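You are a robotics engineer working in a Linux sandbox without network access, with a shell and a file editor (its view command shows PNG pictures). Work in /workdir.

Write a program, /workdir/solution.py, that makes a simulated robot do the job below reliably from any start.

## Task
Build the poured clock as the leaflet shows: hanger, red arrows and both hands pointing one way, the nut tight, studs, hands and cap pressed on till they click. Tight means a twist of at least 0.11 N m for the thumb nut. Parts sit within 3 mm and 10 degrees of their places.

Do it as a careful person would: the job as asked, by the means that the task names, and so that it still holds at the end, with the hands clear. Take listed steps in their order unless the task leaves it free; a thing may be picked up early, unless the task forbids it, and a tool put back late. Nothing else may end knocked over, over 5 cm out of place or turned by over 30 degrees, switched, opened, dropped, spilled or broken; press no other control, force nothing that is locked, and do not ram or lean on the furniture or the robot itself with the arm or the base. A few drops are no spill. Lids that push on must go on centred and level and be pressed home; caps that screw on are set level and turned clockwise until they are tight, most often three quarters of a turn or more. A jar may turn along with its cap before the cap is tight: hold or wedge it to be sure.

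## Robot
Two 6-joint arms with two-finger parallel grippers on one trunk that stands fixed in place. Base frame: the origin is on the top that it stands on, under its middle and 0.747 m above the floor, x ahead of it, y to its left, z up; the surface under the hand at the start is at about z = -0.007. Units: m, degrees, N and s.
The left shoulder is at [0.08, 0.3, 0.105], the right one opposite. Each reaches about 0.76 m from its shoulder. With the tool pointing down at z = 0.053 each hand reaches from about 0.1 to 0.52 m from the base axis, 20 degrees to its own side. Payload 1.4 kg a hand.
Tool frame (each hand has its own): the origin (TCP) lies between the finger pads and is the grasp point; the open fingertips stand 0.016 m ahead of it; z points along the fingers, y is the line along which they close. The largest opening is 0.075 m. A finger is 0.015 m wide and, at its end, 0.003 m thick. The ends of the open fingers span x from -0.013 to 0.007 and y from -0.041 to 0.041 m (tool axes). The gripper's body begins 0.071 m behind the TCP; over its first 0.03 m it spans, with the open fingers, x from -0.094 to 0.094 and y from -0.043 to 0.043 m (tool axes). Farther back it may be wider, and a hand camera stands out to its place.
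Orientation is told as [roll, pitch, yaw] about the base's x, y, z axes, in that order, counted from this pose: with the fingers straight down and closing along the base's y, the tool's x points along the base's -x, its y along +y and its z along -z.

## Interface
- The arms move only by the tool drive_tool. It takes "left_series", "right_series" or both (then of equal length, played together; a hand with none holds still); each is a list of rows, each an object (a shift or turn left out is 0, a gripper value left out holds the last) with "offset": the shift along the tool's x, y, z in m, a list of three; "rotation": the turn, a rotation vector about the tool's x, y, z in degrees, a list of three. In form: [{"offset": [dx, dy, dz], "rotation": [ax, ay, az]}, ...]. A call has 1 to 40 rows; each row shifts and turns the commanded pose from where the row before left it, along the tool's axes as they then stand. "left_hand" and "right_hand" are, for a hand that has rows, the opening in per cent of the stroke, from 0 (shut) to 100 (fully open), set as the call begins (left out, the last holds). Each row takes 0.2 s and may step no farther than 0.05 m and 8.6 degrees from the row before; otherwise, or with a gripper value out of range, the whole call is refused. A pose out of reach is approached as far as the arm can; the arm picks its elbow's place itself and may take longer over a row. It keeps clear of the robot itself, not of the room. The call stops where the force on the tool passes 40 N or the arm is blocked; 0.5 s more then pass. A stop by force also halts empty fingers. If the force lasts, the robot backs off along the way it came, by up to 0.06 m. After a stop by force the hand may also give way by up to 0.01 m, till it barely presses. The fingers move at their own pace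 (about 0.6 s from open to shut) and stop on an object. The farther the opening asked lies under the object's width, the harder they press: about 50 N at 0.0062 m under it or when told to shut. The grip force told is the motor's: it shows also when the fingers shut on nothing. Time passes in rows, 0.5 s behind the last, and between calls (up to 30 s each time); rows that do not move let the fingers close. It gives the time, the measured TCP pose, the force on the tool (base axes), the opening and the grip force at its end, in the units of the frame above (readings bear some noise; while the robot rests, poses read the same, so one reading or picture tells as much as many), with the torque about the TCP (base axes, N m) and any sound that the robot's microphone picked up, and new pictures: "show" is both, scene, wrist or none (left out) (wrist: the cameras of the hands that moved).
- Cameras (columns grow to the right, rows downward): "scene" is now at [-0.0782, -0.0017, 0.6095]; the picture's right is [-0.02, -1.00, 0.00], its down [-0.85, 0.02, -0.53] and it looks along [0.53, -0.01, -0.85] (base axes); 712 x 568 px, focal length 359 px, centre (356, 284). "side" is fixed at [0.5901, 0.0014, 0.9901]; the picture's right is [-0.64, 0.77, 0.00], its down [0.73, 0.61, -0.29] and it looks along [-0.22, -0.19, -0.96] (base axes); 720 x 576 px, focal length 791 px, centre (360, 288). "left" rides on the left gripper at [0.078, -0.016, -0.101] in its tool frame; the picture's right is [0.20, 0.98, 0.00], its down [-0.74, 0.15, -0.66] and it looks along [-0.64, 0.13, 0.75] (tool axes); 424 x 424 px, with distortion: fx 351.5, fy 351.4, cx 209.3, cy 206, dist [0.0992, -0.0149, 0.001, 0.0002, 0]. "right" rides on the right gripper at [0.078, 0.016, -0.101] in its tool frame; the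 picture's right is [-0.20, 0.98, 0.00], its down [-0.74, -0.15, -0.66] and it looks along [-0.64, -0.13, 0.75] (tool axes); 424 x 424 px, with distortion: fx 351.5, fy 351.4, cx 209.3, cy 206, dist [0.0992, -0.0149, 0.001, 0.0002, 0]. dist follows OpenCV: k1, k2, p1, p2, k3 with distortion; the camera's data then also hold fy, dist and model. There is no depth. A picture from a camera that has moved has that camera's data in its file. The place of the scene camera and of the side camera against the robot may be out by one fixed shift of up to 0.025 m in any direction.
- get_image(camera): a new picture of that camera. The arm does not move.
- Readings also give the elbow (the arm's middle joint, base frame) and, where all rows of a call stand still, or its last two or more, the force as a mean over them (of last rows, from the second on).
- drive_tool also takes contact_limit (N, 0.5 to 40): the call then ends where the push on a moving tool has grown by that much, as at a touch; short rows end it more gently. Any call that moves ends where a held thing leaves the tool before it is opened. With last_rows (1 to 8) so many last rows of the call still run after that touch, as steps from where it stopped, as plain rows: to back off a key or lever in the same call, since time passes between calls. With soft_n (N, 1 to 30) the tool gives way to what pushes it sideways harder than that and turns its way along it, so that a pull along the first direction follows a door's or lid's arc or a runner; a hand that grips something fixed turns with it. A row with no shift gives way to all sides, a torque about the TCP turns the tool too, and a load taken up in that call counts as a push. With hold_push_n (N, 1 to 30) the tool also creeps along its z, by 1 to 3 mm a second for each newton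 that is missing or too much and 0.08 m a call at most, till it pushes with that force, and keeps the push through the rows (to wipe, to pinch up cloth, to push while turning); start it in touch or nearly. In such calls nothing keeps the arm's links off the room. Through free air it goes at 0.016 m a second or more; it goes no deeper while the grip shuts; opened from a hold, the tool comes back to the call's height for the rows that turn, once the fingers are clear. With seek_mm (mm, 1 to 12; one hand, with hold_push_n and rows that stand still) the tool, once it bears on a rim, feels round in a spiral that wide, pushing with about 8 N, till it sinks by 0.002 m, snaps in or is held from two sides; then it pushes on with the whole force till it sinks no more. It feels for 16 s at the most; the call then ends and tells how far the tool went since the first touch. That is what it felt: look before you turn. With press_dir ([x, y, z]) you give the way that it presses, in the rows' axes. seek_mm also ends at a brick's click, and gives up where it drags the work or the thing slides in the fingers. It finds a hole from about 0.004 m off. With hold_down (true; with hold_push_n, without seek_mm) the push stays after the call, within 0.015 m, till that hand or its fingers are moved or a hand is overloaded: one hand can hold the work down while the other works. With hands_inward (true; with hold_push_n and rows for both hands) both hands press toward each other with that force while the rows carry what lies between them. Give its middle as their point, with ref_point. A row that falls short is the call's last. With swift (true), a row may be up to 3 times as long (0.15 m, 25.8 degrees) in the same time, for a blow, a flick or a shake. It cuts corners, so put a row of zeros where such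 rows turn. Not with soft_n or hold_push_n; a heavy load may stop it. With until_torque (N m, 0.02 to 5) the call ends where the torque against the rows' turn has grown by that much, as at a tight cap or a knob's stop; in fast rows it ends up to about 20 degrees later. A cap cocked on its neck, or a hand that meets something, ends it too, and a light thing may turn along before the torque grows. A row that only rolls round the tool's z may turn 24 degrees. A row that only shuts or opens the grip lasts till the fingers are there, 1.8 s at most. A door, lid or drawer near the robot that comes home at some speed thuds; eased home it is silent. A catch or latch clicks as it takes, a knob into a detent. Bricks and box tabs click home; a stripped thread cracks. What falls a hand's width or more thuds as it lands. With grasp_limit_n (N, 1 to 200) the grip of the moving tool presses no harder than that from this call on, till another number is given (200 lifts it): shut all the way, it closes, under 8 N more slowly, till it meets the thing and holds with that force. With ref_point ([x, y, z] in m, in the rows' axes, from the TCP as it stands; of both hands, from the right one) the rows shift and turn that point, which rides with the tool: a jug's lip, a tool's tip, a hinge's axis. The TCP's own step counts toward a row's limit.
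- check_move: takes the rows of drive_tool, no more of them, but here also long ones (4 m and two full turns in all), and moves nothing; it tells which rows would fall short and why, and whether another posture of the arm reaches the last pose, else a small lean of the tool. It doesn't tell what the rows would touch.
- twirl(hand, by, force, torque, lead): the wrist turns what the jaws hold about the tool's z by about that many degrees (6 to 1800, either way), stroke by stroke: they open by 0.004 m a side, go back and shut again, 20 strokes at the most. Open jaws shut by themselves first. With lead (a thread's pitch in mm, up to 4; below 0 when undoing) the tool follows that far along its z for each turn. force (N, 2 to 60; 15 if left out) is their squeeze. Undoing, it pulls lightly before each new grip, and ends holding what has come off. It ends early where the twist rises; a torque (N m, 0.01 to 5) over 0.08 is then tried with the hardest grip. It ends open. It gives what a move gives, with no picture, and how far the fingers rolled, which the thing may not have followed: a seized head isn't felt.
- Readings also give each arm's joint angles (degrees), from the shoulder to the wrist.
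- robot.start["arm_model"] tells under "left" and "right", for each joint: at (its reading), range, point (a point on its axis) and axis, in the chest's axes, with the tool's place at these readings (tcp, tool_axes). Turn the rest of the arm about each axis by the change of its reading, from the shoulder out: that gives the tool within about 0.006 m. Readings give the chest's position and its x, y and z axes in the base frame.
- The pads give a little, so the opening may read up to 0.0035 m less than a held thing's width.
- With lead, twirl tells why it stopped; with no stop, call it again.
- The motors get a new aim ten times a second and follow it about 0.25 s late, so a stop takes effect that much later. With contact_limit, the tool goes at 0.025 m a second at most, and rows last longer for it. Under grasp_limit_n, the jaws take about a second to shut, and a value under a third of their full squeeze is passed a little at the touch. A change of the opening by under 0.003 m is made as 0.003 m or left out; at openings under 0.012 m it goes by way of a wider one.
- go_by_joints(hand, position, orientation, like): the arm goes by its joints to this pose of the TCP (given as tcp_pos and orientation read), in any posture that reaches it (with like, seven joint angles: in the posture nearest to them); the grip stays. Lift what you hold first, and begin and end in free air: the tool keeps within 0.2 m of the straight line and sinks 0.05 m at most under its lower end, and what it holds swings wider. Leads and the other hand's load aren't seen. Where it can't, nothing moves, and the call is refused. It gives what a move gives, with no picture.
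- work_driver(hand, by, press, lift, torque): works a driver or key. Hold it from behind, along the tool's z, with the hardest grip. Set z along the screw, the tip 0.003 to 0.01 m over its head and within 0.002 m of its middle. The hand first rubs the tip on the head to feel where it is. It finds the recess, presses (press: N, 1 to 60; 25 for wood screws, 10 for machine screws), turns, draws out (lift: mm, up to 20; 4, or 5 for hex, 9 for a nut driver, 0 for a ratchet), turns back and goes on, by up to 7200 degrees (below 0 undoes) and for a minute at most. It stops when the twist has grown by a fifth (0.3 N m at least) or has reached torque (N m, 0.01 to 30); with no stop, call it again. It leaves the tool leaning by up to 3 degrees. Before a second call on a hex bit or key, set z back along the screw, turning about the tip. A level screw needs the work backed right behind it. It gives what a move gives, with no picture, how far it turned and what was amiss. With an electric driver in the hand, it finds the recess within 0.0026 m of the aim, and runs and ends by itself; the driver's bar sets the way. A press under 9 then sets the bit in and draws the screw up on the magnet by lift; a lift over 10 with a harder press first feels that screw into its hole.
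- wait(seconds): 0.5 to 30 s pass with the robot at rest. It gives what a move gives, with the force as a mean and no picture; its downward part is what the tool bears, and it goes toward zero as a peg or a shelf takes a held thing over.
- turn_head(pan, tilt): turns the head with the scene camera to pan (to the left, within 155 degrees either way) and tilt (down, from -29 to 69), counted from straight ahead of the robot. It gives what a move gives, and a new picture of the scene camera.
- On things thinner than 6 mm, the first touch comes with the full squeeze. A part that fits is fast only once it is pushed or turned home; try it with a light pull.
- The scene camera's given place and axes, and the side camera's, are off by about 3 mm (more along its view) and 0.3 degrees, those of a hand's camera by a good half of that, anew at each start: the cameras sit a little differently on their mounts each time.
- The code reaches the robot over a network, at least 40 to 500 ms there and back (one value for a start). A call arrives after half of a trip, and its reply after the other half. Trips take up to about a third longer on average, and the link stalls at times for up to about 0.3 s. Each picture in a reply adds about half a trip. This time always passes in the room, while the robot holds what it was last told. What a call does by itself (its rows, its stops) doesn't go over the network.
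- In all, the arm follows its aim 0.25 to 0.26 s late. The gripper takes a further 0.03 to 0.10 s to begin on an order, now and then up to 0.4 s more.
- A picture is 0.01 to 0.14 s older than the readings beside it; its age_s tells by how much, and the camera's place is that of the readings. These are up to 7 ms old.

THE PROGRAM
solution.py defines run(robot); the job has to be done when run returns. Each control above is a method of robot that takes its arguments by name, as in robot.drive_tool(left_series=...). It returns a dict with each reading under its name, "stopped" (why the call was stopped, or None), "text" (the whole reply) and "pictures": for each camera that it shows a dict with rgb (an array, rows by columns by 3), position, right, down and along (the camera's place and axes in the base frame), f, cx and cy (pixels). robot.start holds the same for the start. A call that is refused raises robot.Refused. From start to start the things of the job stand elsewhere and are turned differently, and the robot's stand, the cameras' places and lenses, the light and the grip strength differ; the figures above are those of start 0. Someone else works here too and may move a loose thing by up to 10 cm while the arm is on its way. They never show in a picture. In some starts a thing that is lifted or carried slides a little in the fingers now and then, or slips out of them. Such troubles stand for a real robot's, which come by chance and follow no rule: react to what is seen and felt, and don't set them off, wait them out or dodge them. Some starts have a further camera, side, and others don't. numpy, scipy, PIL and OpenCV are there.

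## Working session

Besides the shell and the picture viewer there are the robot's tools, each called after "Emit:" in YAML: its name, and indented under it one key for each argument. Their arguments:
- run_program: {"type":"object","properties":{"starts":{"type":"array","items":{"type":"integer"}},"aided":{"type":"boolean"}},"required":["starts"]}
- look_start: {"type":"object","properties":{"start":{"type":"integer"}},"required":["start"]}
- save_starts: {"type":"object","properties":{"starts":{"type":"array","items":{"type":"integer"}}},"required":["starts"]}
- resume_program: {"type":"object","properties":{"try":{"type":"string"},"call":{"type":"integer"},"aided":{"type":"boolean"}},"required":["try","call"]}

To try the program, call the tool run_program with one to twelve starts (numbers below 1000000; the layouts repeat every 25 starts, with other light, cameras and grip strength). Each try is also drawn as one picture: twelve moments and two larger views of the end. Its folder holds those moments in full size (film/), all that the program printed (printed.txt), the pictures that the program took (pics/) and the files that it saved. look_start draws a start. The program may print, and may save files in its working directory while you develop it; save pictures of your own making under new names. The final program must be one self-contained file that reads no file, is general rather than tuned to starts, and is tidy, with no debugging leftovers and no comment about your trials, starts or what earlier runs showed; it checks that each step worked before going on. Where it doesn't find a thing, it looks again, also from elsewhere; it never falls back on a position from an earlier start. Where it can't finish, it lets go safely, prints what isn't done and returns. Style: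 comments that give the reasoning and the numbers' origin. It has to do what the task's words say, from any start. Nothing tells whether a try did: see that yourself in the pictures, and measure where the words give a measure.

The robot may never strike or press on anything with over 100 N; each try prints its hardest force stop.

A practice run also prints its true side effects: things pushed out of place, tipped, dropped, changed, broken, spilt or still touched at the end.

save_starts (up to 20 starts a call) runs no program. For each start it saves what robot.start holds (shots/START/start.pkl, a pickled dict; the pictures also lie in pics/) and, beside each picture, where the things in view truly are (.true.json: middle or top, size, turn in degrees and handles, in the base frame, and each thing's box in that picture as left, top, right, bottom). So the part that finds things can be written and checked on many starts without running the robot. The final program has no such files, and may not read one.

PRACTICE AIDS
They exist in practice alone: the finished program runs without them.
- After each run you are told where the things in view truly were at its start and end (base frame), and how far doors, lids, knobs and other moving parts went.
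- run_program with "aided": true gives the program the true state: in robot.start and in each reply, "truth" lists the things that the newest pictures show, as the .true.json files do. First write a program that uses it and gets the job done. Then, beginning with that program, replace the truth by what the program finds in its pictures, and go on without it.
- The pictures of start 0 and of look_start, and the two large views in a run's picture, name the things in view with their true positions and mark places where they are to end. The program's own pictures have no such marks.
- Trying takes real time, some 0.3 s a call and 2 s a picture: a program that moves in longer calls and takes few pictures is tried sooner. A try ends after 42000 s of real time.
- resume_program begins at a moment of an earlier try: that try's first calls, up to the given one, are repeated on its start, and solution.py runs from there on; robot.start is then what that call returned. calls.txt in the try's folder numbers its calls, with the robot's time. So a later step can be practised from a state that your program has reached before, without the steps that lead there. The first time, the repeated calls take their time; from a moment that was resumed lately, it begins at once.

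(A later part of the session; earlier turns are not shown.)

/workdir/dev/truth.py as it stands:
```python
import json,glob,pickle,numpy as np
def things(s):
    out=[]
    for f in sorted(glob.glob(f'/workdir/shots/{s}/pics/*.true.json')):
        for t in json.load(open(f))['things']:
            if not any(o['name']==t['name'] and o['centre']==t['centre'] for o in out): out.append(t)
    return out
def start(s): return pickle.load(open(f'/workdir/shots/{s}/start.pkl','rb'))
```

```bash
cd /workdir; cat src/g_motion.py src/h_search.py
```

```text
# ------------------------------------------------------------------ moving about

PARKED = DEG * np.array([0, -20, 62, 86, 0, 0])     # high over its own foot, out of the head's view


class Relief:
    """Height maps of the obstacles, grown by three margins: the least for the fingers, the
    least for the rest of the arm, and a comfortable one."""

    MARGINS = (1.2, 6, 16)
    ORIGIN, CELL, SIZE = np.array([-350, -950]), 2.0, np.array([700, 950])

    def __init__(self, floor):
        self.heights = np.stack([np.full(self.SIZE, floor + margin, np.float32)
                                 for margin in (-1, 4, 12)])

    def add(self, shape, pose, extra=0.0):
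        for planes, corners in shape.solids:
            cells = (apply(pose, corners)[:, :2] - self.ORIGIN) / self.CELL
            planes = np.float32(planes @ inv(pose))
            slope = np.where(abs(planes[:, 2]) < 1e-5, 1e-5, planes[:, 2])
            for heights, margin in zip(self.heights, np.add(self.MARGINS, extra)):
                pad = margin / self.CELL + 2
                low = np.clip(cells.min(0) - pad, 0, self.SIZE).astype(int)
                high = np.clip(cells.max(0) + pad, 0, self.SIZE).astype(int)
                xs, ys = (np.float32(np.arange(low[k], high[k]) * self.CELL + self.ORIGIN[k])
                          for k in (X, Y))
                level = (float(margin) - planes[:, 3] - xs[:, None, None] * planes[:, 0]
                         - ys[:, None] * planes[:, 1]) / slope
                top, bottom = level[..., slope > 0].min(2), level[..., slope < 0].max(2)
                window = heights[low[0]:high[0], low[1]:high[1]]
                np.maximum(window, top, out=window, where=top > bottom)

    def height(self, points, margin):
        cells = np.clip(np.nan_to_num(points[..., :2] - self.ORIGIN) / self.CELL + 0.5,
                        0, self.SIZE - 1).astype(int)
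        return self.heights[margin, cells[..., 0], cells[..., 1]]

    def touches(self, points, margin):
        return (points[..., 2] < self.height(points, margin)).any(-1)

    def crowding(self, arm, tools, opening, load=None):
        """For tool poses: 0 with room to spare, 1 or 2 with little, 10 or more with none."""
        joints = joints_for(arm.side, tools)
        fingers = finger_points(opening)
        fingers = apply(tools, fingers if load is None else np.r_[fingers, load])
        body = apply(tools, body_points(opening))
        rest = np.concatenate([body, arm_points(arm.side, joints)], -2)
        # The robot refuses to fold its gripper closer than about 60 mm to its upper arm's axis.
        near = apply(inv(link_poses(arm.side, np.nan_to_num(joints))[1]),
                     np.concatenate([body, fingers[..., ::12, :]], -2))
        near[..., Z] -= np.clip(near[..., Z], 0, 264)
        folded = (norm(near, axis=-1) < 62).any(-1) | (joints[..., 2] + joints[..., 3] > 208 * DEG)
        return (10 * self.touches(fingers, 0) + self.touches(fingers, 1) + 10 * folded
                + 10 * self.touches(rest, 1) + self.touches(rest, 2))


def leaning(yaw, lean):
    """Tool axes with the fingers leaning from straight down toward the direction yaw. With a
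    lean above 0 the camera is on the low side."""
    return turn(Z, yaw) @ turn(Y, -np.asarray(lean)) @ DOWN


def raised(pose, height):
    return shift(z=height) @ pose


class Mover(World):
    """Brings the arms from place to place without touching anything."""

    def __init__(self, robot):
        super().__init__(robot)
        self.beyond_walls = np.zeros(Relief.SIZE, bool)
        self.last = None                # the newest picture of a hand camera

    def relief(self, arm=None, without=()):
        relief = Relief(self.table.pose[2, 3])
        for thing, pose in self.placed().items():
            if thing not in without and thing.rests_on(self.table):
                relief.add(thing.shape, pose, 6 * (thing.name == "leaflet"))
        if arm:
            # The head's pole, both arms' feet and their plates, and the other arm over its foot.
            robot = Shape(99)
            own, other = arm.axis, (45, -arm.side * ARM_Y)
            for outline, top in ((circle(175, corners=12), 45), (box(-110, 32, -32, 32), 700),
                                 (circle(140, *own, 12), 150), (circle(150, *other, 8), 700),
                                 (box(10, 110, 190, 410), 8), (box(10, 110, -410, -190), 8)):
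                robot.solid(np.r_[at_height(outline, -20), at_height(outline, top)])
            relief.add(robot, np.eye(4))
            relief.heights[:, self.beyond_walls] = 2000
        return relief

    def note_walls(self, pictures):
        """Walls stand right at the table's far edges, so the arms keep over the green top."""
        points = [apply(thing.pose, thing.shape.corners) for thing in self.placed()]
        for picture in pictures:
            green = cv2.morphologyEx(np.uint8(picture.layers[0][..., TABLE] > 0.6) & picture.clear,
                                     cv2.MORPH_OPEN, np.ones((7, 7)))
            _, labels, stats, _ = cv2.connectedComponentsWithStats(green)
            green = (green > 0) & (stats[labels, cv2.CC_STAT_AREA] > 1500)
            points.append(picture.on_level(np.argwhere(green)[::3, ::-1], self.table.pose[2, 3]))
        points = np.concatenate(points)[:, :2]
        sides = ConvexHull(points[norm(points, axis=1) < 1500]).equations
        xs, ys = (np.arange(Relief.SIZE[k]) * Relief.CELL + Relief.ORIGIN[k] for k in (X, Y))
        self.beyond_walls = np.zeros(Relief.SIZE, bool)
        for nx, ny, offset in sides[sides[:, 0] > -0.8]:        # the robot's own side is open
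            self.beyond_walls |= nx * xs[:, None] + ny * ys + offset > -12

    def route(self, arm, goal, opening):
        """Joint postures to the goal, by the lowest arch that is clear."""
        relief, best = self.relief(arm), None
        load = arm.load
        for arch, wrist in itertools.product((0, 0.12, 0.25, 0.45, 0.7, 1), (0, 1)):
            share = arch * np.array([0, 1, 1, wrist, wrist, 0])
            knots = [arm.aim, *(end + share * (PARKED - end) for end in (arm.aim, goal)), goal]
            way = np.concatenate([np.linspace(a, b, 80) for a, b in zip(knots, knots[1:])])
            tools = arm.tool_at(way)
            # Rows may be 50 mm and 8.6 degrees long; count the way in a little less than that.
            swing = Rotation.from_matrix(np.swapaxes(tools[:-1, :3, :3], 1, 2) @ tools[1:, :3, :3])
            rows = np.r_[0, np.cumsum(np.maximum(norm(np.diff(tools[:, :3, 3], axis=0), axis=1) / 36,
                                                 swing.magnitude() / (7 * DEG)) + 1e-9)]
            crowding = relief.crowding(arm, tools[1::2], opening, load) @ np.diff(rows)[::2]
            if best is None or crowding + 0.05 * rows[-1] < best[0]:
                best = crowding + 0.05 * rows[-1], crowding, way, rows
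            if crowding < 0.1:
                break
        _, crowding, way, rows = best
        log(f"  route arch {arch} crowding {crowding:.1f} rows {rows[-1]:.1f}") if crowding > 0.1 else 0  #dev
        if crowding > 12:
            raise Trouble(f"there is no clear way for the {arm.name} arm")
        steps = np.linspace(0, rows[-1], int(rows[-1]) + 2)[1:]
        return np.transpose([np.interp(steps, rows, angles) for angles in way.T])

    @staticmethod
    def is_parked(arm):
        return abs(arm.aim - PARKED).max() < 2 * DEG

    def park(self, arm):
        if not self.is_parked(arm):
            arm.drive(self.route(arm, PARKED, arm.opening))

    def travel(self, arm, tool, opening=None):
        """Only one arm is out over the table at a time."""
        for other in self.arms:
            if other is not arm:
                self.park(other)
        goal = arm.joints_at(tool)
        if joint_room(goal) < -DEG:
            raise Trouble(f"a pose is out of the {arm.name} arm's reach")
        way = self.route(arm, goal, max(arm.opening, opening or 0))
        arm.trim = np.zeros(6)
        arm.drive([*way, goal], opening)

    def look(self, arm):
        self.last = self.picture(arm)
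        return self.observe(self.last)

    def viewpoint(self, arm, point, distance, slant, roll=0.0):
        """Cost and pose of the tool that shows the point above the gap between the fingers,
        seen at about that slant from straight above, with the wrist rolled about so far."""
        sight = (arm.camera.local @ [0, -0.25 * distance, 0.97 * distance, 1])[:3]
        yaws, leans = grid(np.arange(0, 360, 10), np.arange(-25, 56, 8)).T * DEG
        tools = shift(*point) @ leaning(yaws, leans) @ shift(*-sight)
        joints = arm.joints_at(tools)
        fine = joint_room(joints) > 2 * DEG
        if not fine.any():
            return np.inf, None
        tools, joints = tools[fine], joints[fine]
        # The arm may not be calibrated yet, so it must also be clear 20 mm lower down.
        relief = self.relief(arm)
        crowding = relief.crowding(arm, raised(tools, -20), STROKE, arm.load)
        if distance < 200:              # a small thing must be seen down to its foot
            rays = (tools @ arm.camera.local)[:, None, :3, 3] - point
            rays = point + rays * np.c_[12:120:3] / distance - [0, 0, 6]
            crowding += 3 * (rays[..., Z] < relief.height(rays, 0)).any(1)
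        cost = (np.where(crowding >= 10, np.inf, 0.3 * crowding) + 0.5 * abs(joints[:, 4])
                + 2 * abs(leans[fine] + 27 * DEG - slant * DEG) + 0.5 * abs(joints[:, 5] - roll * DEG))
        return cost.min(), tools[cost.argmin()]

    def view(self, point, distance, slant=35, roll=0.0, arms=None):
        """Looks at a point with the hand camera that gets there best. Gives what it saw."""
        self.last = None
        for farther in (0, 30, 70, 150, 260):
            offers = [(*self.viewpoint(arm, point, distance + farther, slant, roll), arm)
                      for arm in arms or self.arms]
            # An arm that is out already is sooner there; one that holds a part sees less.
            cost, tool, arm = min(offers, key=lambda offer: offer[0] + 2 * bool(offer[2].held)
                                  + 0.4 * self.is_parked(offer[2]))
            if cost < np.inf:
                self.travel(arm, tool, None if arm.held else STROKE)
                return self.look(arm)
        return set()
# ------------------------------------------------------------------ finding the kit

BIG = ("holder", "board", "dial", "movement")       # the head camera can make these out
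PANS = (0, 40, -40)                                 # together these views take in the table


class Finder(Mover):
    def __init__(self, robot):
        super().__init__(robot)
        self.kit = {name: self.new(name) for name in SHAPES if name != "stud"}
        self.studs = [self.new("stud") for _ in range(4)]
        for name, (x, y, angle) in ON_BOARD.items():
            self.kit[name].put(self.kit["board"], shift(x, y, 18) @ turn(Z, angle),
                               doubt(0.6, 0.15, 0.3, 1))
        self.specks = []                # places where a small part may be: odds against, name, point
        self.done = []                  # the parts that are in their places
        self.unsure = False             # something went wrong, so things may have moved

    def calibrate_camera(self, arm, picture):
        """The fingers' outline tells how the camera sits on the gripper."""
        fingers = Thing(self.belief, "fingers", finger_outline(arm.opening))
        fingers.put(arm, np.eye(4), doubt(0.05, 0.05))
        log_picture(self, picture)  #dev
        picture.clear[:] = 1
        return self.fit(picture, fingers)

    def head_picture(self, pan, tilt=52):
        self.head.loosen(doubt(0, 0, 0.05, 0.03))
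        return self.picture(None, self.robot.turn_head(pan=pan, tilt=tilt)["pictures"]["scene"])

    def look(self, arm):
        """A hand's camera sees the dial that it holds edge on, so the head looks too."""
        seen = set()
        if arm.held is self.kit["dial"]:
            x, y, _ = arm.held.middle
            pan, tilt = np.arctan2([y, 570], [x + 80, np.hypot(x + 80, y)]) / DEG
            seen = self.observe(self.head_picture(5 * round(pan / 5), min(5 * round(tilt / 5), 65)), BIG[:3])
        return seen | super().look(arm)

    def survey(self):
        """Finds everything. Both hands look at the big things, which calibrates the arms."""
        for arm in self.arms:
            self.calibrate_camera(arm, self.picture(arm, self.robot.start["pictures"][arm.name]))
            arm.drive(self.route(arm, PARKED, STROKE), 24)
            self.calibrate_camera(arm, self.picture(arm))
        pictures = [self.head_picture(pan) for pan in PANS]
        big, sure = [self.kit[name] for name in BIG], set()
        for picture, thing in itertools.product(pictures, big + [self.kit["leaflet"]]):
            if not thing.parent:
                self.find(picture, thing)
        self.note_walls(pictures)
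        for arm, (thing, roll) in itertools.product(self.arms, zip(big, (0, 50, -50, 0))):
            if thing.parent and (norm(thing.pose[:2, 3] - arm.axis) < 620 or thing is big[0]):
                seen = self.view(thing.pose[:3, 3], 270, roll=roll, arms=[arm])
                sure |= {other for other in big if other in seen and self.read_arrow(self.last, other)}
        for thing in big:
            if thing not in sure:
                self.locate(thing)
        self.note_puck()
        for picture, knob in itertools.product(pictures, (self.studs[0], self.kit["cap"])):
            self.note_specks(picture, knob)
        log("specks", [(round(a, 1), b, c.round()) for a, b, c in self.specks])  #dev
        for knob in self.studs + [self.kit["cap"]]:
            self.locate(knob)
        log_truth(*big)  #dev

    def note_puck(self):
        """The dial lies on a puck, which it hides."""
        self.kit["puck"].put(self.kit["dial"], shift(z=-35), doubt(2))
        self.kit["puck"].hand_over(self.table)

    def confirm(self, thing, arm=None):
        """Whether a close view, first from where that arm is, shows the thing in its place."""
        for slant in (None, 35, 55)[0 if arm else 1:]:
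            seen = (self.view(thing.middle, 270 if thing.name in BIG else 175, slant) if slant
                    else self.look(arm))
            if thing in seen and self.read_arrow(self.last, thing):
                return True
        return False

    def lookouts(self, near):
        """Pictures from ever farther afield: round a point, by the head, all over the table."""
        views = [(near, distance, 30, 0, None) for distance in (230, 400) if near is not None]
        views += [None] + [([*arm.axis + reach * turn(Z, arm.side * angle * DEG)[:2, 0], 0],
                            400, 30, 0, [arm])
                           for reach in (170, 480) for arm in self.arms
                           for angle in (-135, -90, -45, 0, 45, 90, 135) if reach < 300 or abs(angle - 20) < 80]
        for view in views:
            if view is None:
                for arm in self.arms:
                    self.park(arm)
                yield from map(self.head_picture, PANS)
            else:
                self.view(*view)
                if self.last:
                    yield self.last

    def locate(self, thing):
        """Makes sure of where a thing is: someone may have moved it, or it may have fallen."""
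        if thing.root is not thing:
            self.locate(thing.root)
        if thing.parent and self.confirm(thing):
            return
        near, thing.parent = thing.middle if thing.parent else None, None
        if near is not None:
            self.specks = []
        if self.try_specks(thing):
            return
        for picture in self.lookouts(near):
            if thing.name not in BIG:
                self.note_specks(picture, thing)
                if self.try_specks(thing):
                    return
            elif self.find(picture, thing) and self.confirm(thing):
                if thing.name == "dial":
                    self.note_puck()
                log_truth(thing)  #dev
                return
            thing.parent = None
        raise Trouble(f"the {thing.name} is nowhere to be seen")

    def find_specks(self, picture, thing):
        """Patches of a small part's colour and size that nothing known accounts for: the odds
        against each, and its place."""
        relief, view, placed = self.relief(), inv(picture.camera.pose), self.placed()
        known = np.concatenate([apply(pose, other.shape.spots[
            (other.shape.spots[:, 3] == thing.shape.spots[0, 3]) & (other.shape.spots[:, 4] > 0), :3])
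            for other, pose in placed.items()])
        known = picture.project(apply(view, known))
        leaflet = {other: pose for other, pose in placed.items() if other.name == "leaflet"}
        for pixel, area in zip(*picture.patches(thing)):
            ray = picture.on_level(np.tile(pixel, (23, 1)), self.table.pose[Z, 3] + np.c_[52:6:-2])
            point = ray[np.argmax(ray[:, Z] - 9.1 < relief.height(ray, 0))]
            scale = picture.focal[0] / apply(view, point[None])[0, Z]
            size = area / scale ** 2 / ConvexHull(thing.shape.corners[:, :2]).volume / 1.27
            if (0.08 < size < 3.5 and norm(point) < 1100
                    and (norm(known - pixel, axis=1) > 12 * scale).all()
                    and not hidden(point[None], picture.camera.pose[:3, 3], leaflet)):
                yield abs(np.log(size)) + (point[Z] > 25), point

    def note_specks(self, picture, thing):
        self.specks += [(odds, thing.name, point) for odds, point in self.find_specks(picture, thing)]

    def try_specks(self, thing):
        """Looks at the likeliest places. A drop of paint can pass for a knob from one side,
        and a knob on its side for an upright one, so a second look from lower down decides."""
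        for _ in range(10):
            specks = [speck for speck in self.specks if speck[1] == thing.name]
            if not specks:
                break
            point = min(specks, key=lambda speck: speck[0])[2]
            self.specks = [speck for speck in self.specks
                           if speck[1] != thing.name or norm(speck[2] - point) > 14]
            self.view(point, 190, 45)
            specks = [(odds + norm(place - point) / 10, place)
                      for odds, place in (self.find_specks(self.last, thing) if self.last else [])
                      if norm(place - point) < 25 and odds < 2]
            if specks and self.identify(thing, min(specks, key=lambda speck: speck[0])[1]):
                point, thing.parent = thing.middle, None
                self.view(point, 140, 65)
                if self.last and self.identify(thing, point):
                    log_truth(thing)  #dev
                    return True
        return False

    def identify(self, thing, point):
        """Whether the newest picture shows the thing in line with the point, lying in any way."""
        pixel = self.last.project(apply(inv(self.last.camera.pose), point[None]))
        (parent, z), choices = self.support(point, thing), []
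        for lying in resting_poses(thing):
            middle = apply(lying, thing.shape.middle[None])[0]
            place = upright(inv(parent.pose) @ shift(*self.last.on_level(pixel, z + middle[Z])[0, :2], z))
            any_way = thing.name in ROUND and abs(lying[Z, Z]) > 0.5
            sigmas = doubt(np.ptp(thing.shape.corners[:, Y]) / 7, 0.15, 0.3, 0 if any_way else 15, lying)
            choices += [(parent, place @ turn(Z, angle * DEG) @ shift(*-middle[:2]) @ lying, sigmas)
                        for angle in range(0, 360, 360 if any_way else 30)]
        if self.try_poses(self.last, thing, choices, 0.08 * (thing.name in KNOBS)) < 1.05:
            thing.parent = None
        return bool(thing.parent)

    def support(self, point, without):
        """What a small thing at this place lies on, and the height of that."""
        best = self.table, self.table.pose[Z, 3]
        for thing, pose in self.placed().items():
            if thing.name in BIG + ("puck",) and thing is not without and thing.rests_on(self.table):
                for planes, corners in thing.shape.solids:
                    top = corners[:, Z].max()
                    inside = planes @ [*apply(inv(pose), point[None])[0, :2], top - 1, 1]
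                    wide = np.ptp(corners[:, :2], axis=0).min() > 20
                    if wide and inside.max() < 0 and pose[Z, 3] + top > best[1]:
                        best = thing, pose[Z, 3] + top
        return best
```

```bash
cd /workdir; cat src/i_planning.py; cat dev/hooks.py dev/build.py; cat dev/G; cat dev/t_plan.py
```

```text
# ------------------------------------------------------------------ choosing grips

# For each part: its width between the pads, and the height on it at which it is held.
HOLDS = {"movement": (56, 10.5), "hanger": (22, -1.2), "rubber washer": (24, -0.3),
         "dial": (5, 2.5), "steel washer": (20, -1), "thumb nut": (22.5, 3), "stud": (12, 9),
         "hour hand": (15, 3.5), "minute hand": (15, 3.8), "cap": (12, 4.5)}
TURNS = turn(Z, np.arange(0, 360, 10) * DEG)
REGRASP = 4                             # the cost of setting a part down to take it anew
RIM_WAY = 38                            # the fingers come at the dial's rim from this far
RIM_DROP = 9.5                          # and this far over it, to keep the lower one off the table


def gap_for(name):
    """The opening with which the fingers go round a part."""
    return HOLDS[name][0] + (27 if name == "dial" else 11)


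def pinch(height, leans):
    """Tool poses that have a point of the z axis 3.5 mm inside the fingers' lowest corner."""
    point = np.zeros(np.shape(leans) + (6,))
    point[..., X], point[..., Z] = np.clip(1.5 + 3 * np.sin(2 * leans), -0.5, 4), FINGER[0, 0] - 3.5
    tools = leaning(0, leans) @ twist(-point)
    tools[..., Z, 3] += height + 2 * np.cos(leans)
    return tools


def grips(name):
    """Tool poses in a part's axes, and their costs when turned about its axis by TURNS."""
    if name == "dial":
        # It is wider than the stroke, so it is pinched at its rim with the hand on its side.
        skews, sides = grid((-20, 0, 20, 35), (-1, 1)).T
        tools = (shift(-68, 0, 2.5) @ leaning(-skews * sides * DEG, np.pi / 2)
                 @ turn(Z, sides * np.pi / 2))
        return tools, np.outer(((skews - 4) / 25) ** 2, np.ones(len(TURNS)))
    leans = np.arange(-40, 56, 4)
    if name in KNOBS:                   # they may lie on their side or stand on their head
        leans = np.r_[np.arange(-145, -60, 10), np.arange(-60, 70, 4), np.arange(75, 146, 10)]
    tools = pinch(HOLDS[name][1], leans * DEG)
    ways = np.zeros(len(TURNS))
    if name == "movement":
        ways[np.arange(len(TURNS)) % 9 > 0] = np.inf
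    elif name == "hanger":              # by its edges, beside the hole or clear of the movement
        ways[1:] = np.inf
        places = [shift(y=y) @ TURNS[way] for y in (4, 38) for way in (9, 27)]
        return (np.concatenate([place @ tools for place in places]),
                np.repeat([0, 0, 0.5, 0.5], len(tools))[:, None] + ways)
    elif name.endswith("hand"):         # one finger would stand over the blade
        ways = 1.2 * (abs(TURNS[:, 0, 0]) > 0.6)
    return tools, np.tile(ways, (len(tools), 1))


def rim_tip(angle):
    return shift(-75) @ turn(Y, angle) @ shift(75, 0, RIM_DROP)


def attitudes(name, taking):
    """How a grip may be tipped against a part that lies free, with the costs. The closing
    pads then tip the part likewise."""
    if name == "dial":                  # so steep that the gripper's body clears the table
        return [(rim_tip(angle) if taking else shift(38) @ turn(Y, angle) @ shift(-38), (2 * angle) ** 4)
                for angle in DEG * np.array([13, 19, 25, 30, 35])]
    options = [(np.eye(4), 0)] + [(shift(z=2.2), 2)] * taking
    if taking and name in KNOBS:        # rolled to its side, the hand reaches farther
        middle = HOLDS[name][1]
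        options += [(shift(z=middle + 1) @ turn(X, angle * DEG) @ shift(z=-middle),
                     3 + (angle / 20) ** 2) for angle in (-35, -25, -12, 12, 25, 35)]
    return options


class Station:
    """A place where a part is taken up or set down, turned by any of TURNS. The part has to
    go straight up or down below the height top, and is let go of under the height end;
    the hand makes for the height aim."""

    def __init__(self, parent, local, tips, top=0.0, end=1.2, aim=-2.0, lying=np.eye(4)):
        self.parent, self.local, self.lying = parent, local, lying
        self.top, self.end, self.aim = top, end, aim
        self.tips, self.tip_costs = (np.array(each) for each in zip(*tips))
        self.poses = local @ TURNS @ lying
        # The hand's heading for [way of the grip, turn of the part].
        steps = np.arange(len(TURNS))
        self.heading = (steps[:, None] * (lying[Z, Z] > 0.5) + steps) % len(TURNS)
        self.barred = np.zeros(len(TURNS))          # inf where the part can't lie so
        self.onward = np.zeros(len(TURNS))          # the cost of the rest of its way
        self.is_seat = False


class Planner(Finder):
    def awkwardness(self, arm, relief, tools, gap, lift, spare=3 * DEG):
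        """Cost of working at these tool poses and up to lift over them; inf if impossible."""
        flat = tools.reshape(-1, 4, 4)
        cost = np.full(len(flat), np.inf)
        # Where the camera or the gripper's back would be under the table, nothing else counts.
        backs = apply(flat, np.array([[100, 0, -90], [-93, 0, -71]]))[..., Z].min(1)
        some = np.flatnonzero(backs > self.table.pose[Z, 3])
        joints = arm.joints_at(np.array([flat[some], raised(flat[some], lift)]))
        room = np.minimum(joint_room(joints), np.nan_to_num(joints[..., 2]) - STRAIGHT).min(0)
        fine = room > spare
        if fine.any():
            flat, joints, room = flat[some[fine]], joints[0, fine], room[fine]
            crowding = relief.crowding(arm, flat, gap)
            cost[some[fine]] = (np.where(crowding >= 10, np.inf, 0.7 * crowding)
                                + 4 * np.exp((STRAIGHT - joints[:, 2]) / (16 * DEG))
                                + 2 * np.exp(-room / (5 * DEG)) + 0.1 * (joints[:, 4:] ** 2).sum(1)
                                + 2 * (1 + flat[:, Z, Z]))
        return cost.reshape(tools.shape[:-2])

    def station_costs(self, arm, relief, part, station, tools, spare=3 * DEG):
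        """Costs of the grips at a station as [grip, heading, tip]."""
        low = (station.end if station.top else 0) + 2.5 * (part is arm.held)
        tools = raised(station.parent.pose @ station.poses[:, None] @ station.tips
                       @ tools[:, None, None], low)
        gap = gap_for(part.name)
        cost = self.awkwardness(arm, relief, tools, gap, station.top + 10 - low, spare)
        if part.name == "dial":
            cost = np.maximum(cost, self.awkwardness(arm, relief, tools @ shift(z=-RIM_WAY),
                                                     gap, 20, spare))
        return cost + station.tip_costs

    def station_of(self, part):
        """Where the part is now."""
        top = 50 if part.name == "dial" else 0 if part.root is part else 7
        on_movement = part.within(self.kit["movement"])[:3, 3]
        if part.name != "movement" and norm(on_movement[:2]) < 6:
            top = SHAFT[-1][1] - on_movement[Z]
        return Station(part, np.eye(4), attitudes(part.name, True), top, 0)

    def free_spots(self, part):
        """Clear places on the table: between the arms, and in easy reach of each."""
        relief, floor = self.relief(self.arms[0], [part]), self.table.pose[Z, 3]
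        room = Relief.CELL * cv2.distanceTransform(np.uint8(relief.heights[0] < floor + 1),
                                                   cv2.DIST_L2, 5)[::5, ::5]
        points = Relief.ORIGIN + 5 * Relief.CELL * np.argwhere(room >= 0)
        room = room.ravel() - norm(part.shape.corners[:, :2], axis=1).max()
        merit, spots = np.where(room > 15, np.minimum(room, 80), -np.inf), []
        for wish in [(280, 0)] * 2 + [(330, 330), (330, -330)] * 2:
            best = np.argmax(merit - 0.25 * norm(points - wish, axis=1))
            spots.append(points[best])
            merit[norm(points - points[best], axis=1) < 110] = -np.inf
        return spots

    def rests(self, part, seat):
        """Where the part can be set down on its way, to be taken with another grip or hand."""
        tips = attitudes(part.name, False)
        if part.name == "dial":
            return [Station(self.table, raised(self.kit["puck"].within(self.table), 35), tips, 0, 3)]
        if part.name == "hanger":       # it can't be taken off the table, and won't lie on a post
            rest = Station(seat.parent, seat.local, tips, seat.top, seat.end, seat.aim)
            rest.barred[abs(TURNS[:, 0, :2]).max(1) < 0.9] = np.inf
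            return [rest]
        if part.name.endswith("washer"):
            return [Station(self.kit["board"], shift(*ON_BOARD[part.name][:2], 18), tips, 7, 3, 0)]
        return [Station(self.table, shift(*spot), tips, lying=lying)
                for spot in self.free_spots(part) for lying in resting_poses(part)[:2]]

    def plan(self, part, seats, detour=False):
        """The stations on the part's way with their onward costs, by value iteration, and
        the best first grip as its cost, its arm and its pose in the part's axes."""
        tools, own = grips(part.name)
        reliefs = [self.relief(arm, [part]) for arm in self.arms]

        def costs(station):             # [arm, grip, heading, tip]
            return np.array([self.station_costs(arm, relief, part, station, tools)
                             for arm, relief in zip(self.arms, reliefs)])

        def carried():                  # [arm, grip, way]
            return own + np.min([(table + station.onward).min(-1)
                                 for station, table in tables.items()], 0)

        here = self.station_of(part)
        first = costs(here)
        tables = {seat: costs(seat).min(-1)[..., seat.heading] for seat in seats}
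        if detour or (first + carried()[..., None]).min() > first.min() + REGRASP + 4:
            rests = self.rests(part, seats[0])
            for rest in rests:
                rest.onward[:] = np.inf
                tables[rest] = costs(rest).min(-1)[..., rest.heading]
            for _ in range(3):
                onward = REGRASP + carried()[..., None]
                for rest in rests:
                    rest.onward = rest.barred + (tables[rest] + onward).min((0, 1, 2))
        total = first + carried()[..., None]
        side, grip, way, tip = np.unravel_index(total.argmin(), total.shape)
        log("plan", part.name, self.arms[side].name, "lean", round(tilt_of(tools[grip] @ DOWN) / DEG), "way", way, "tip", tip, "cost", total.min().round(1), "pick", first.min().round(1), len(tables), "stations")  #dev
        return list(tables), total.min(), self.arms[side], TURNS[way] @ here.tips[tip] @ tools[grip]

    def best_spin(self, seat):
        """The turn of the dial on its puck after which one grip serves best at both ends."""
        dial, (tools, own) = self.kit["dial"], grips("dial")
        first, last = (np.array([
            self.station_costs(arm, self.relief(arm, [dial]), dial, station, tools).min(-1)
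            for arm in self.arms]) for station in (self.station_of(dial), seat))
        steps = np.arange(-18, 18)
        costs = [(np.roll(first, -step, -1) + last + own).min() for step in steps]
        log("spin costs", np.round(costs))  #dev
        return 10 * DEG * steps[np.argmin(np.minimum(costs, 99) + 1.5 * (steps != 0) + 0.05 * abs(steps))]

    def choose_place(self, arm, stations):
        """The best station for the held part as it truly sits in the fingers, and the pose
        in the axes of the station's parent to which it is brought."""
        part = arm.held
        grip, relief = inv(part.within(arm)), self.relief(arm)
        ahead = -grip[:2, 3] if part.name == "dial" else [grip[Y, Y], -grip[X, Y]]
        way = round(np.arctan2(ahead[Y], ahead[X]) / (10 * DEG)) % len(TURNS)
        best = np.inf, None, None
        for station in stations:
            heading = station.heading[way]
            cost = station.onward[:, None] + self.station_costs(
                arm, relief, part, station, (TURNS[-way] @ grip)[None], 0.3 * DEG)[0, heading]
            step, tip = np.unravel_index(cost.argmin(), cost.shape)
            if cost.min() < best[0]:
                best = (cost.min(), station,
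                        station.poses[heading[step]] @ station.tips[tip] @ TURNS[-way])
        return best[1:]

    def seats(self, part):
        """Where the part belongs; a stud may go into any free hole."""
        z, *heights = SEATS[part.name]
        level = [(turn(Y, 10 * DEG * (part.name == "dial")), 0)]    # as tipped as its hole allows
        if part.name == "movement":
            seats = [Station(self.kit["holder"], shift(z=z), level, 6.2, *heights)]
        elif part.name == "stud":
            holes = [TURNS[k] @ shift(0, 60, z) for k in (0, 9, 18, 27)]
            taken = [stud.local[:2, 3] for stud in self.studs if stud in self.done]
            seats = [Station(self.kit["dial"], hole, level, 4.6, *heights) for hole in holes
                     if all(norm(hole[:2, 3] - other) > 10 for other in taken)]
        else:
            seats = [Station(self.kit["movement"], shift(z=z), level, SHAFT[-1][1] - z, *heights)]
        for seat in seats:
            seat.is_seat = True
            seat.onward[1:] = 0 if part.name in ROUND else np.inf
        return seats
# ---- dev hooks
import pickle,os,time,json,traceback,sys
np.set_printoptions(suppress=True,linewidth=200,precision=2)
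cv2.setNumThreads(1)
class DEV: out=None;save=False;npic=0;last=None;ov=None;truth={};robot=None;line='';patience=2;F=12;until=None;t0=time.time()
def log(*a):
    flush_picture()
    if DEV.out: print(*a,file=DEV.out,flush=True)
def flush_picture():
    if DEV.line and DEV.out: print(f'   p{DEV.npic}:'+DEV.line,file=DEV.out,flush=True)
    if DEV.line and DEV.save and DEV.ov is not None: cv2.imwrite(f'ov/{DEV.npic:03d}.jpg',DEV.ov,[cv2.IMWRITE_JPEG_QUALITY,88])
    DEV.line=''
def log_picture(world,picture):
    if picture is DEV.last: return
    flush_picture();DEV.last=picture;DEV.npic+=1;DEV.line=' '
    DEV.ov=cv2.resize(picture.rgb[...,::-1],None,fx=2,fy=2,interpolation=cv2.INTER_CUBIC)
    if DEV.save:
        os.makedirs('ov',exist_ok=True);arm=[a for a in world.arms if a.camera is picture.camera]
        pickle.dump((world,arm[0] if arm else None,DEV.robot.data[id(picture.rgb)]),open(f'ov/{DEV.npic:03d}.pkl','wb'))
def log_fit(picture,outline,share,colour,merit,mean,cov):
    t=outline.thing;d=t.belief.mean-mean;s=np.sqrt(np.diag(cov))+1e-9;m=np.sqrt(abs((d/s)@np.linalg.solve(cov/np.outer(s,s)+1e-9*np.eye(len(d)),d/s)))
    DEV.line+=f" {t.name[:4]}{'' if merit else '!'}({len(outline.edges)} {share:.2f} {colour:.1f} m{m:.1f})"
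    if DEV.ov is not None and picture is DEV.last:
        for u in outline.trace(t.within(picture.camera))[0]:
            if abs(u).max()<2000: cv2.circle(DEV.ov,tuple(np.round(((u+.5)*2-.5)*16).astype(int)),13,(0,255,0) if merit else (255,0,255),-1,cv2.LINE_AA,4)
def extras(r): return {k:v for k,v in r.items() if not k.startswith(('left_','right_','chest','head','left j','right j')) and k not in('stopped','text','time','truth','pictures')}
def log_move(arm,n,options,r):
    if DEV.save:
        with open('moves.pkl','ab') as f: pickle.dump(dict(n=DEV.robot.n,rows=n,side=arm.side,aim=arm.aim,slack=arm.slack,cmd=joints_for(arm.side,arm.command),q=arm.joints,F=r[arm.name+'_ft_force'],T=r[arm.name+'_wrist_torque'],trim=arm.trim,t=r['time'],stopped=r['stopped']),f)
    o={k:v for k,v in options.items() if k!='show'}
    log(f"  c{DEV.robot.n} {arm.name[0]} {n}r at",arm.pose[:3,3].round(1),'lag',(arm.command[:3,3]-arm.reading[:3,3]).round(1),'F',np.array(r[arm.name+'_ft_force']).round(0),f'op {arm.opening:.1f}',o or '',r['stopped'] or '',extras(r) or '')
class Proxy:
    def __init__(s,r): s.r=r;s.start=r.start;s.Refused=r.Refused;s.n=0;s.data={};s.note(r.start)
    def __reduce__(s): return (the_robot,())
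    def note(s,r):
        for p in (r.get('pictures') or {}).values(): s.data[id(p['rgb'])]=p
        while len(s.data)>12: s.data.pop(next(iter(s.data)))
        if r.get('truth'): DEV.truth=r['truth']
    def __getattr__(s,k):
        f=getattr(s.r,k)
        def g(**a):
            s.n+=1;r=f(**a);s.note(r);return r
        return g
def the_robot(): return DEV.robot
def log_truth(*things):
    for t in things:
        c=[o for o in DEV.truth if o['name'].endswith(t.name)]
        if c:
            p=apply(t.pose,(t.shape.corners.min(0)+t.shape.corners.max(0))[None]/2)[0];o=min(c,key=lambda o:norm(np.array(o['centre'])*1e3-p))
            log('   TRUE',t.name,np.array(o['centre'])*1e3,'z',np.array(o['foot_top_z'])*1e3,'yaw',o['yaw'],'tilt',o.get('tilt'),'| est',p.round(1),f'yaw {yaw_of(t.pose)/DEG:.1f} tilt {tilt_of(t.pose)/DEG:.1f}')
def checkpoint(job,tag):
    log(f'== {tag} call {DEV.robot.n} real {time.time()-DEV.t0:.0f}s cpu {time.process_time():.0f}s')
    os.makedirs('ck',exist_ok=True);pickle.dump((job,DEV.npic),open(f'ck/{DEV.robot.n}.pkl','wb'))
def dev_run(robot):
    DEV.robot=Proxy(robot);DEV.out=open('log.txt','w');DEV.save=True;job=None
    if robot.start.get('time',1)>0.5:
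        tr,n=open('/workdir/dev/resume.txt').read().split();DEV.robot.n=int(n);job,DEV.npic=pickle.load(open(f'/workdir/runs/{tr}/ck/{n}.pkl','rb'))
        for t in job.things: t.shape=SHAPES[t.name]
    try: main(DEV.robot,job)
    except Exception: log(traceback.format_exc());print("CRASH",traceback.format_exc()[-100:])
    log('end',DEV.robot.n,'calls',DEV.npic,'pictures',f'real {time.time()-DEV.t0:.0f}s cpu {time.process_time():.0f}s')
def main(robot,job):
    (job or Job(robot)).build()
"""python dev/build.py [final] [main file]  ->  solution.py ; always writes dev/prog.py (importable dev build)"""
import glob,sys,re
src='\n\n'.join(open(f).read() for f in sorted(glob.glob('/workdir/src/*.py')))
open('/workdir/dev/prog.py','w').write(src+'\n\n'+open('/workdir/dev/hooks.py').read())
if 'final' in sys.argv:
    open('/workdir/solution.py','w').write(''.join(l for l in src.splitlines(True) if not l.rstrip().endswith('#dev')))
elif len(sys.argv)>1:
    extra=open('/workdir/dev/'+sys.argv[1]).read() if sys.argv[1].endswith('.py') else ''
    open('/workdir/dev/live.py','w').write(open('/workdir/dev/prog.py').read()+'\n'+extra)
    open('/workdir/solution.py','w').write("import sys,importlib.util as u\ndef run(robot):\n    s=u.spec_from_file_location('prog','/workdir/dev/live.py');m=u.module_from_spec(s);sys.modules['prog']=m;s.loader.exec_module(m);m.dev_run(robot)\n")
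#!/usr/bin/env python
"""G RUNGLOB from to [kinds: c=moves p=pictures m=miss] [names to keep in pictures]"""
import sys,glob,re
a=sys.argv+['']*5;on=False;out=''
for l in open(sorted(glob.glob('/workdir/runs/'+a[1]))[-1]+'/log.txt'):
    first=not on and re.search(a[2] or '.',l);on=on or first
    if not on: continue
    s=re.sub(r'\s+',' ',l).strip().replace('[ ','[').replace(' ]',']');s=re.sub(r'(\d)\.(?=[ \]])',r'\1',s);s=re.sub(r'(\d)\.0\b',r'\1',s)
    if re.match(r'p\d+:',s):
        if 'p' in a[4]:
            it=re.findall(r'(\w+!?)\((\d+) (\S+) (\S+) m(\S+?)\)(\*?)',s);out+='\n'+s.split()[0]+' '.join(f"{n}({c} {sh.lstrip('0')} m{m}){st}" for n,c,sh,co,m,st in it if not a[5] or n[:3] in a[5])
    elif re.match(r'c\d+ ',s):
        if 'c' in a[4] or 'heard' in s or 'leant' in s: out+='\n'+re.sub(r"\{'(left|right)_hand[^}]*\}",'',s)[:190]
    elif s.startswith('miss'):
        if 'm' in a[4]: out+=' '+re.sub(r'(\.\d)\d',r'\1',s)
    elif s.startswith('off'): out+=' '+re.sub(r'(\.\d)\d',r'\1',s[4:])
    elif s.startswith('TRUE'):
        if 't' in a[4]: out+='\n'+re.sub(r' z \[[^]]*\]','',s[5:])
    elif not s.startswith(('specks','spin costs')): out+='\n'+re.sub(r' cpu \d+s','',s)[:200]
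    if not first and a[3] and re.search(a[3],l): break
print(out.strip())
from off import *
import sys
def sim(n,j=None):
    j=j or world(n);out='';t0=time.time()
    if j.kit['dial'].parent: j.note_puck()
    for name in SEATS:
        for p in (sorted(j.studs,key=lambda s:-tilt_of(s.pose)) if name=='stud' else [j.kit[name]]):
            seats=j.seats(p);txt=''
            if p.rests_on(j.table):
              if name=='dial': an=j.best_spin(seats[0]);p.hand_over(p.parent,turn(Z,an));out+=f'{an/DEG:4.0f}:'
              for hop in range(5):
                st,c,a,g=j.plan(p,seats)
                if not np.isfinite(c): txt+=f"X{min(norm(p.pose[:2,3]-[60,y]) for y in(300,-300))/10:.0f}";break
                if hop==0: txt+=f'{c:.0f}'
                T=p.pose@g;tools,_=grips(name);cand=(TURNS[:,None]@tools).reshape(-1,4,4)
                tips=j.station_of(p).tips;cand2=(TURNS[:,None,None]@tips@tools[:,None]).reshape(len(cand),-1,4,4);g0=cand[abs(cand2-g).sum((2,3)).min(1).argmin()]
                p.put(a,inv(g0),doubt());a.held=p;s,L=j.choose_place(a,st);a.held=None
                if s is None: txt+='?';break
                txt+=a.name[0]
                if s.is_seat: seats=[s];break
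                p.put(s.parent,s.local@turn(Z,yaw_of(L)) if name=='dial' else L,doubt())
            else: txt='-'
            p.put(seats[0].parent,seats[0].local@shift(z=-5.9*(name=='thumb nut')),doubt());j.done.append(p);out+=f'{txt:7s}'
    print(f'{n:4d}',out,f'{time.time()-t0:.0f}s',flush=True)
if __name__=='__main__':
    for n in eval(sys.argv[1]): sim(n)
```

View /workdir/start0/pics/000_scene.png

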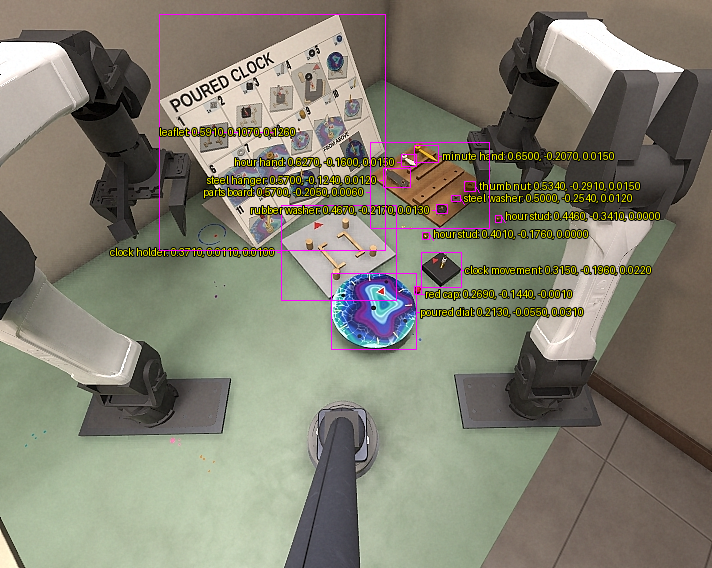

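```bash
cd /workdir; cat dev/off.py; cat dev/ed.py
```

```text
"""offline world from the true places"""
from prog import *
from truth import things,start
class Fake:
    def __init__(s,n): s.start=start(n);s.Refused=Exception
def world(n,cls=None):
    j=(cls or globals().get('Job',Planner))(Fake(n));T=things(n);z=[t for t in T if 'holder' in t['name']][0]['foot_top_z'][0]*1e3
    j.table.local=shift(z=z);studs=list(j.studs)
    for t in T:
        for k,th in list(j.kit.items())+[('stud',None)]:
            if t['name'].endswith(k) and k not in ON_BOARD and k!='puck':
                th=th or studs.pop(0);yaw=t['yaw']*DEG;c=(th.shape.corners.min(0)+th.shape.corners.max(0))/2
                if k=='board':
                    h=[u for u in T if 'hanger' in u['name']]
                    if h: yaw=h[0]['yaw']*DEG
                th.put(j.table,shift(t['centre'][0]*1e3,t['centre'][1]*1e3,(t['foot_top_z'][0]*1e3-z if k not in KNOBS else 7.6*(t['foot_top_z'][0]*1e3-z>3)))@turn(Z,yaw)@shift(-c[0],-c[1])@resting_poses(th)[round(t.get('tilt',0)/90) if k in KNOBS else 0],doubt())
    B=j.kit['board']
    for t in T:
        for k in ON_BOARD:
            if t['name'].endswith(k) and not B.parent:
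                th=j.kit[k];c=(th.shape.corners.min(0)+th.shape.corners.max(0))/2;yaw=t['yaw']*DEG+(np.pi/2 if k in ROUND else 0)
                B.put(j.table,shift(t['centre'][0]*1e3,t['centre'][1]*1e3,18)@turn(Z,yaw)@shift(-c[0],-c[1])@inv(th.local),doubt())
    return j
import re
def sub(f,*pairs):
    f='/workdir/src/'+f if '/' not in f else f;s=open(f).read()
    for a,b in zip(pairs[::2],pairs[1::2]):
        assert s.count(a)==1,(f,a,s.count(a));s=s.replace(a,b)
    open(f,'w').write(s)
def redef(f,name,new):
    """replace a def (with its body) by new text"""
    f='/workdir/src/'+f if '/' not in f else f;L=open(f).read().split('\n');I=[i for i,l in enumerate(L) if re.match(r' *(def|class) '+name+r'\b',l)];assert len(I)==1,(name,I)
    i=I[0];d=len(L[i])-len(L[i].lstrip());j=i+1
    while j<len(L) and (not L[j].strip() or len(L[j])-len(L[j].lstrip())>d): j+=1
    while new and not L[j-1].strip(): j-=1
    open(f,'w').write('\n'.join(L[:i]+(new.strip('\n').split('\n') if new else [])+L[j:]))
```

```bash
cd /workdir; dev/G 033_start8 "held stud" "TROUBLE" cpt "stu dia mov hol" | cut -c1-170; ls runs/033_start8 runs/033_start8/film
```

```text
== held stud call 367 real 741s
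c368 r 21r at [398.5 43.7 79] lag [-1.3 1.4 -0.9] F [-0 -1 -1] op 10.6
p155:dial(225 .86 m1.8) hold!(76 .62 m0.5) hold(77 .62 m0.6) move(38 .82 m0.7) move(38 .84 m0.6) stud(31 .87 m0.8)
c370 r 3r at [398.1 42.9 62.1] lag [-1.8 -1.2 -2.5] F [0 -0 -0] op 10.6
p156:dial(210 .94 m1.2) hold(100 .67 m1.1) hold(100 .68 m0.6) move(40 .78 m0.8) move(40 .85 m0.8) stud(32 .91 m0.8)
c372 r 5r at [399.6 41.9 56.9] lag [-3 -0.5 -7.3] F [-3 -2 1] op 10.6
p157:dial(179 .92 m2) hold!(106 .57 m0.6) hold(106 .70 m0.8) move(44 .91 m0.7) stud(28 .96 m0.6) [1.6 1.3 3.8]
c374 r 12r at [398 41.1 54.4] lag [-4.1 -4.8 -9.7] F [1 1 2] op 10.6 ~
p158:dial(161 .81 m1.9) dial(159 .96 m2.1)* hold(106 .71 m0.7) hold(108 .72 m0.7) move(40 .85 m0.5) stud(27 .93 m0.2) [0.4 -0.2 1.1]
c376 r 4r at [398 40.8 53.8] lag [-7.1 -9.6 -19.1] F [-3 -2 3] op 10.6
c377 r 4r at [397 40.8 51.7] lag [-18.5 -23.4 -43.6] F [-0 1 10] op 10.6
c378 r 4r at [395.6 39.7 48.6] lag [-28.7 -35 -61.4] F [-2 -2 16] op 10.6
c379 r 4r at [394.6 39 45.7] lag [-40 -47.7 -77.6] F [-1 -2 20] op 10.6
c380 r 4r at [392.2 36.9 39.8] lag [-48.4 -57.3 -86] F [-0 -2 23] op 10.8
c381 r 4r at [388.5 21 38] lag [-53.5 -51 -93.9] F [2 1 7] op 10.8 stopped in row 4 (right hand): the force on the tool passed its limit at 45 N (the readings are from af
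TROUBLE the stud did not click
runs/033_start8:
calls.txt
ck
film
film.png
log.txt
moves.pkl
ov
pics
printed.txt
solution.py

runs/033_start8/film:
00_0s.png
01_25s.png
02_71s.png
03_93s.png
04_128s.png
05_178s.png
06_252s.png
07_294s.png
08_415s.png
09_494s.png
10_584s.png
11_658s.png
```

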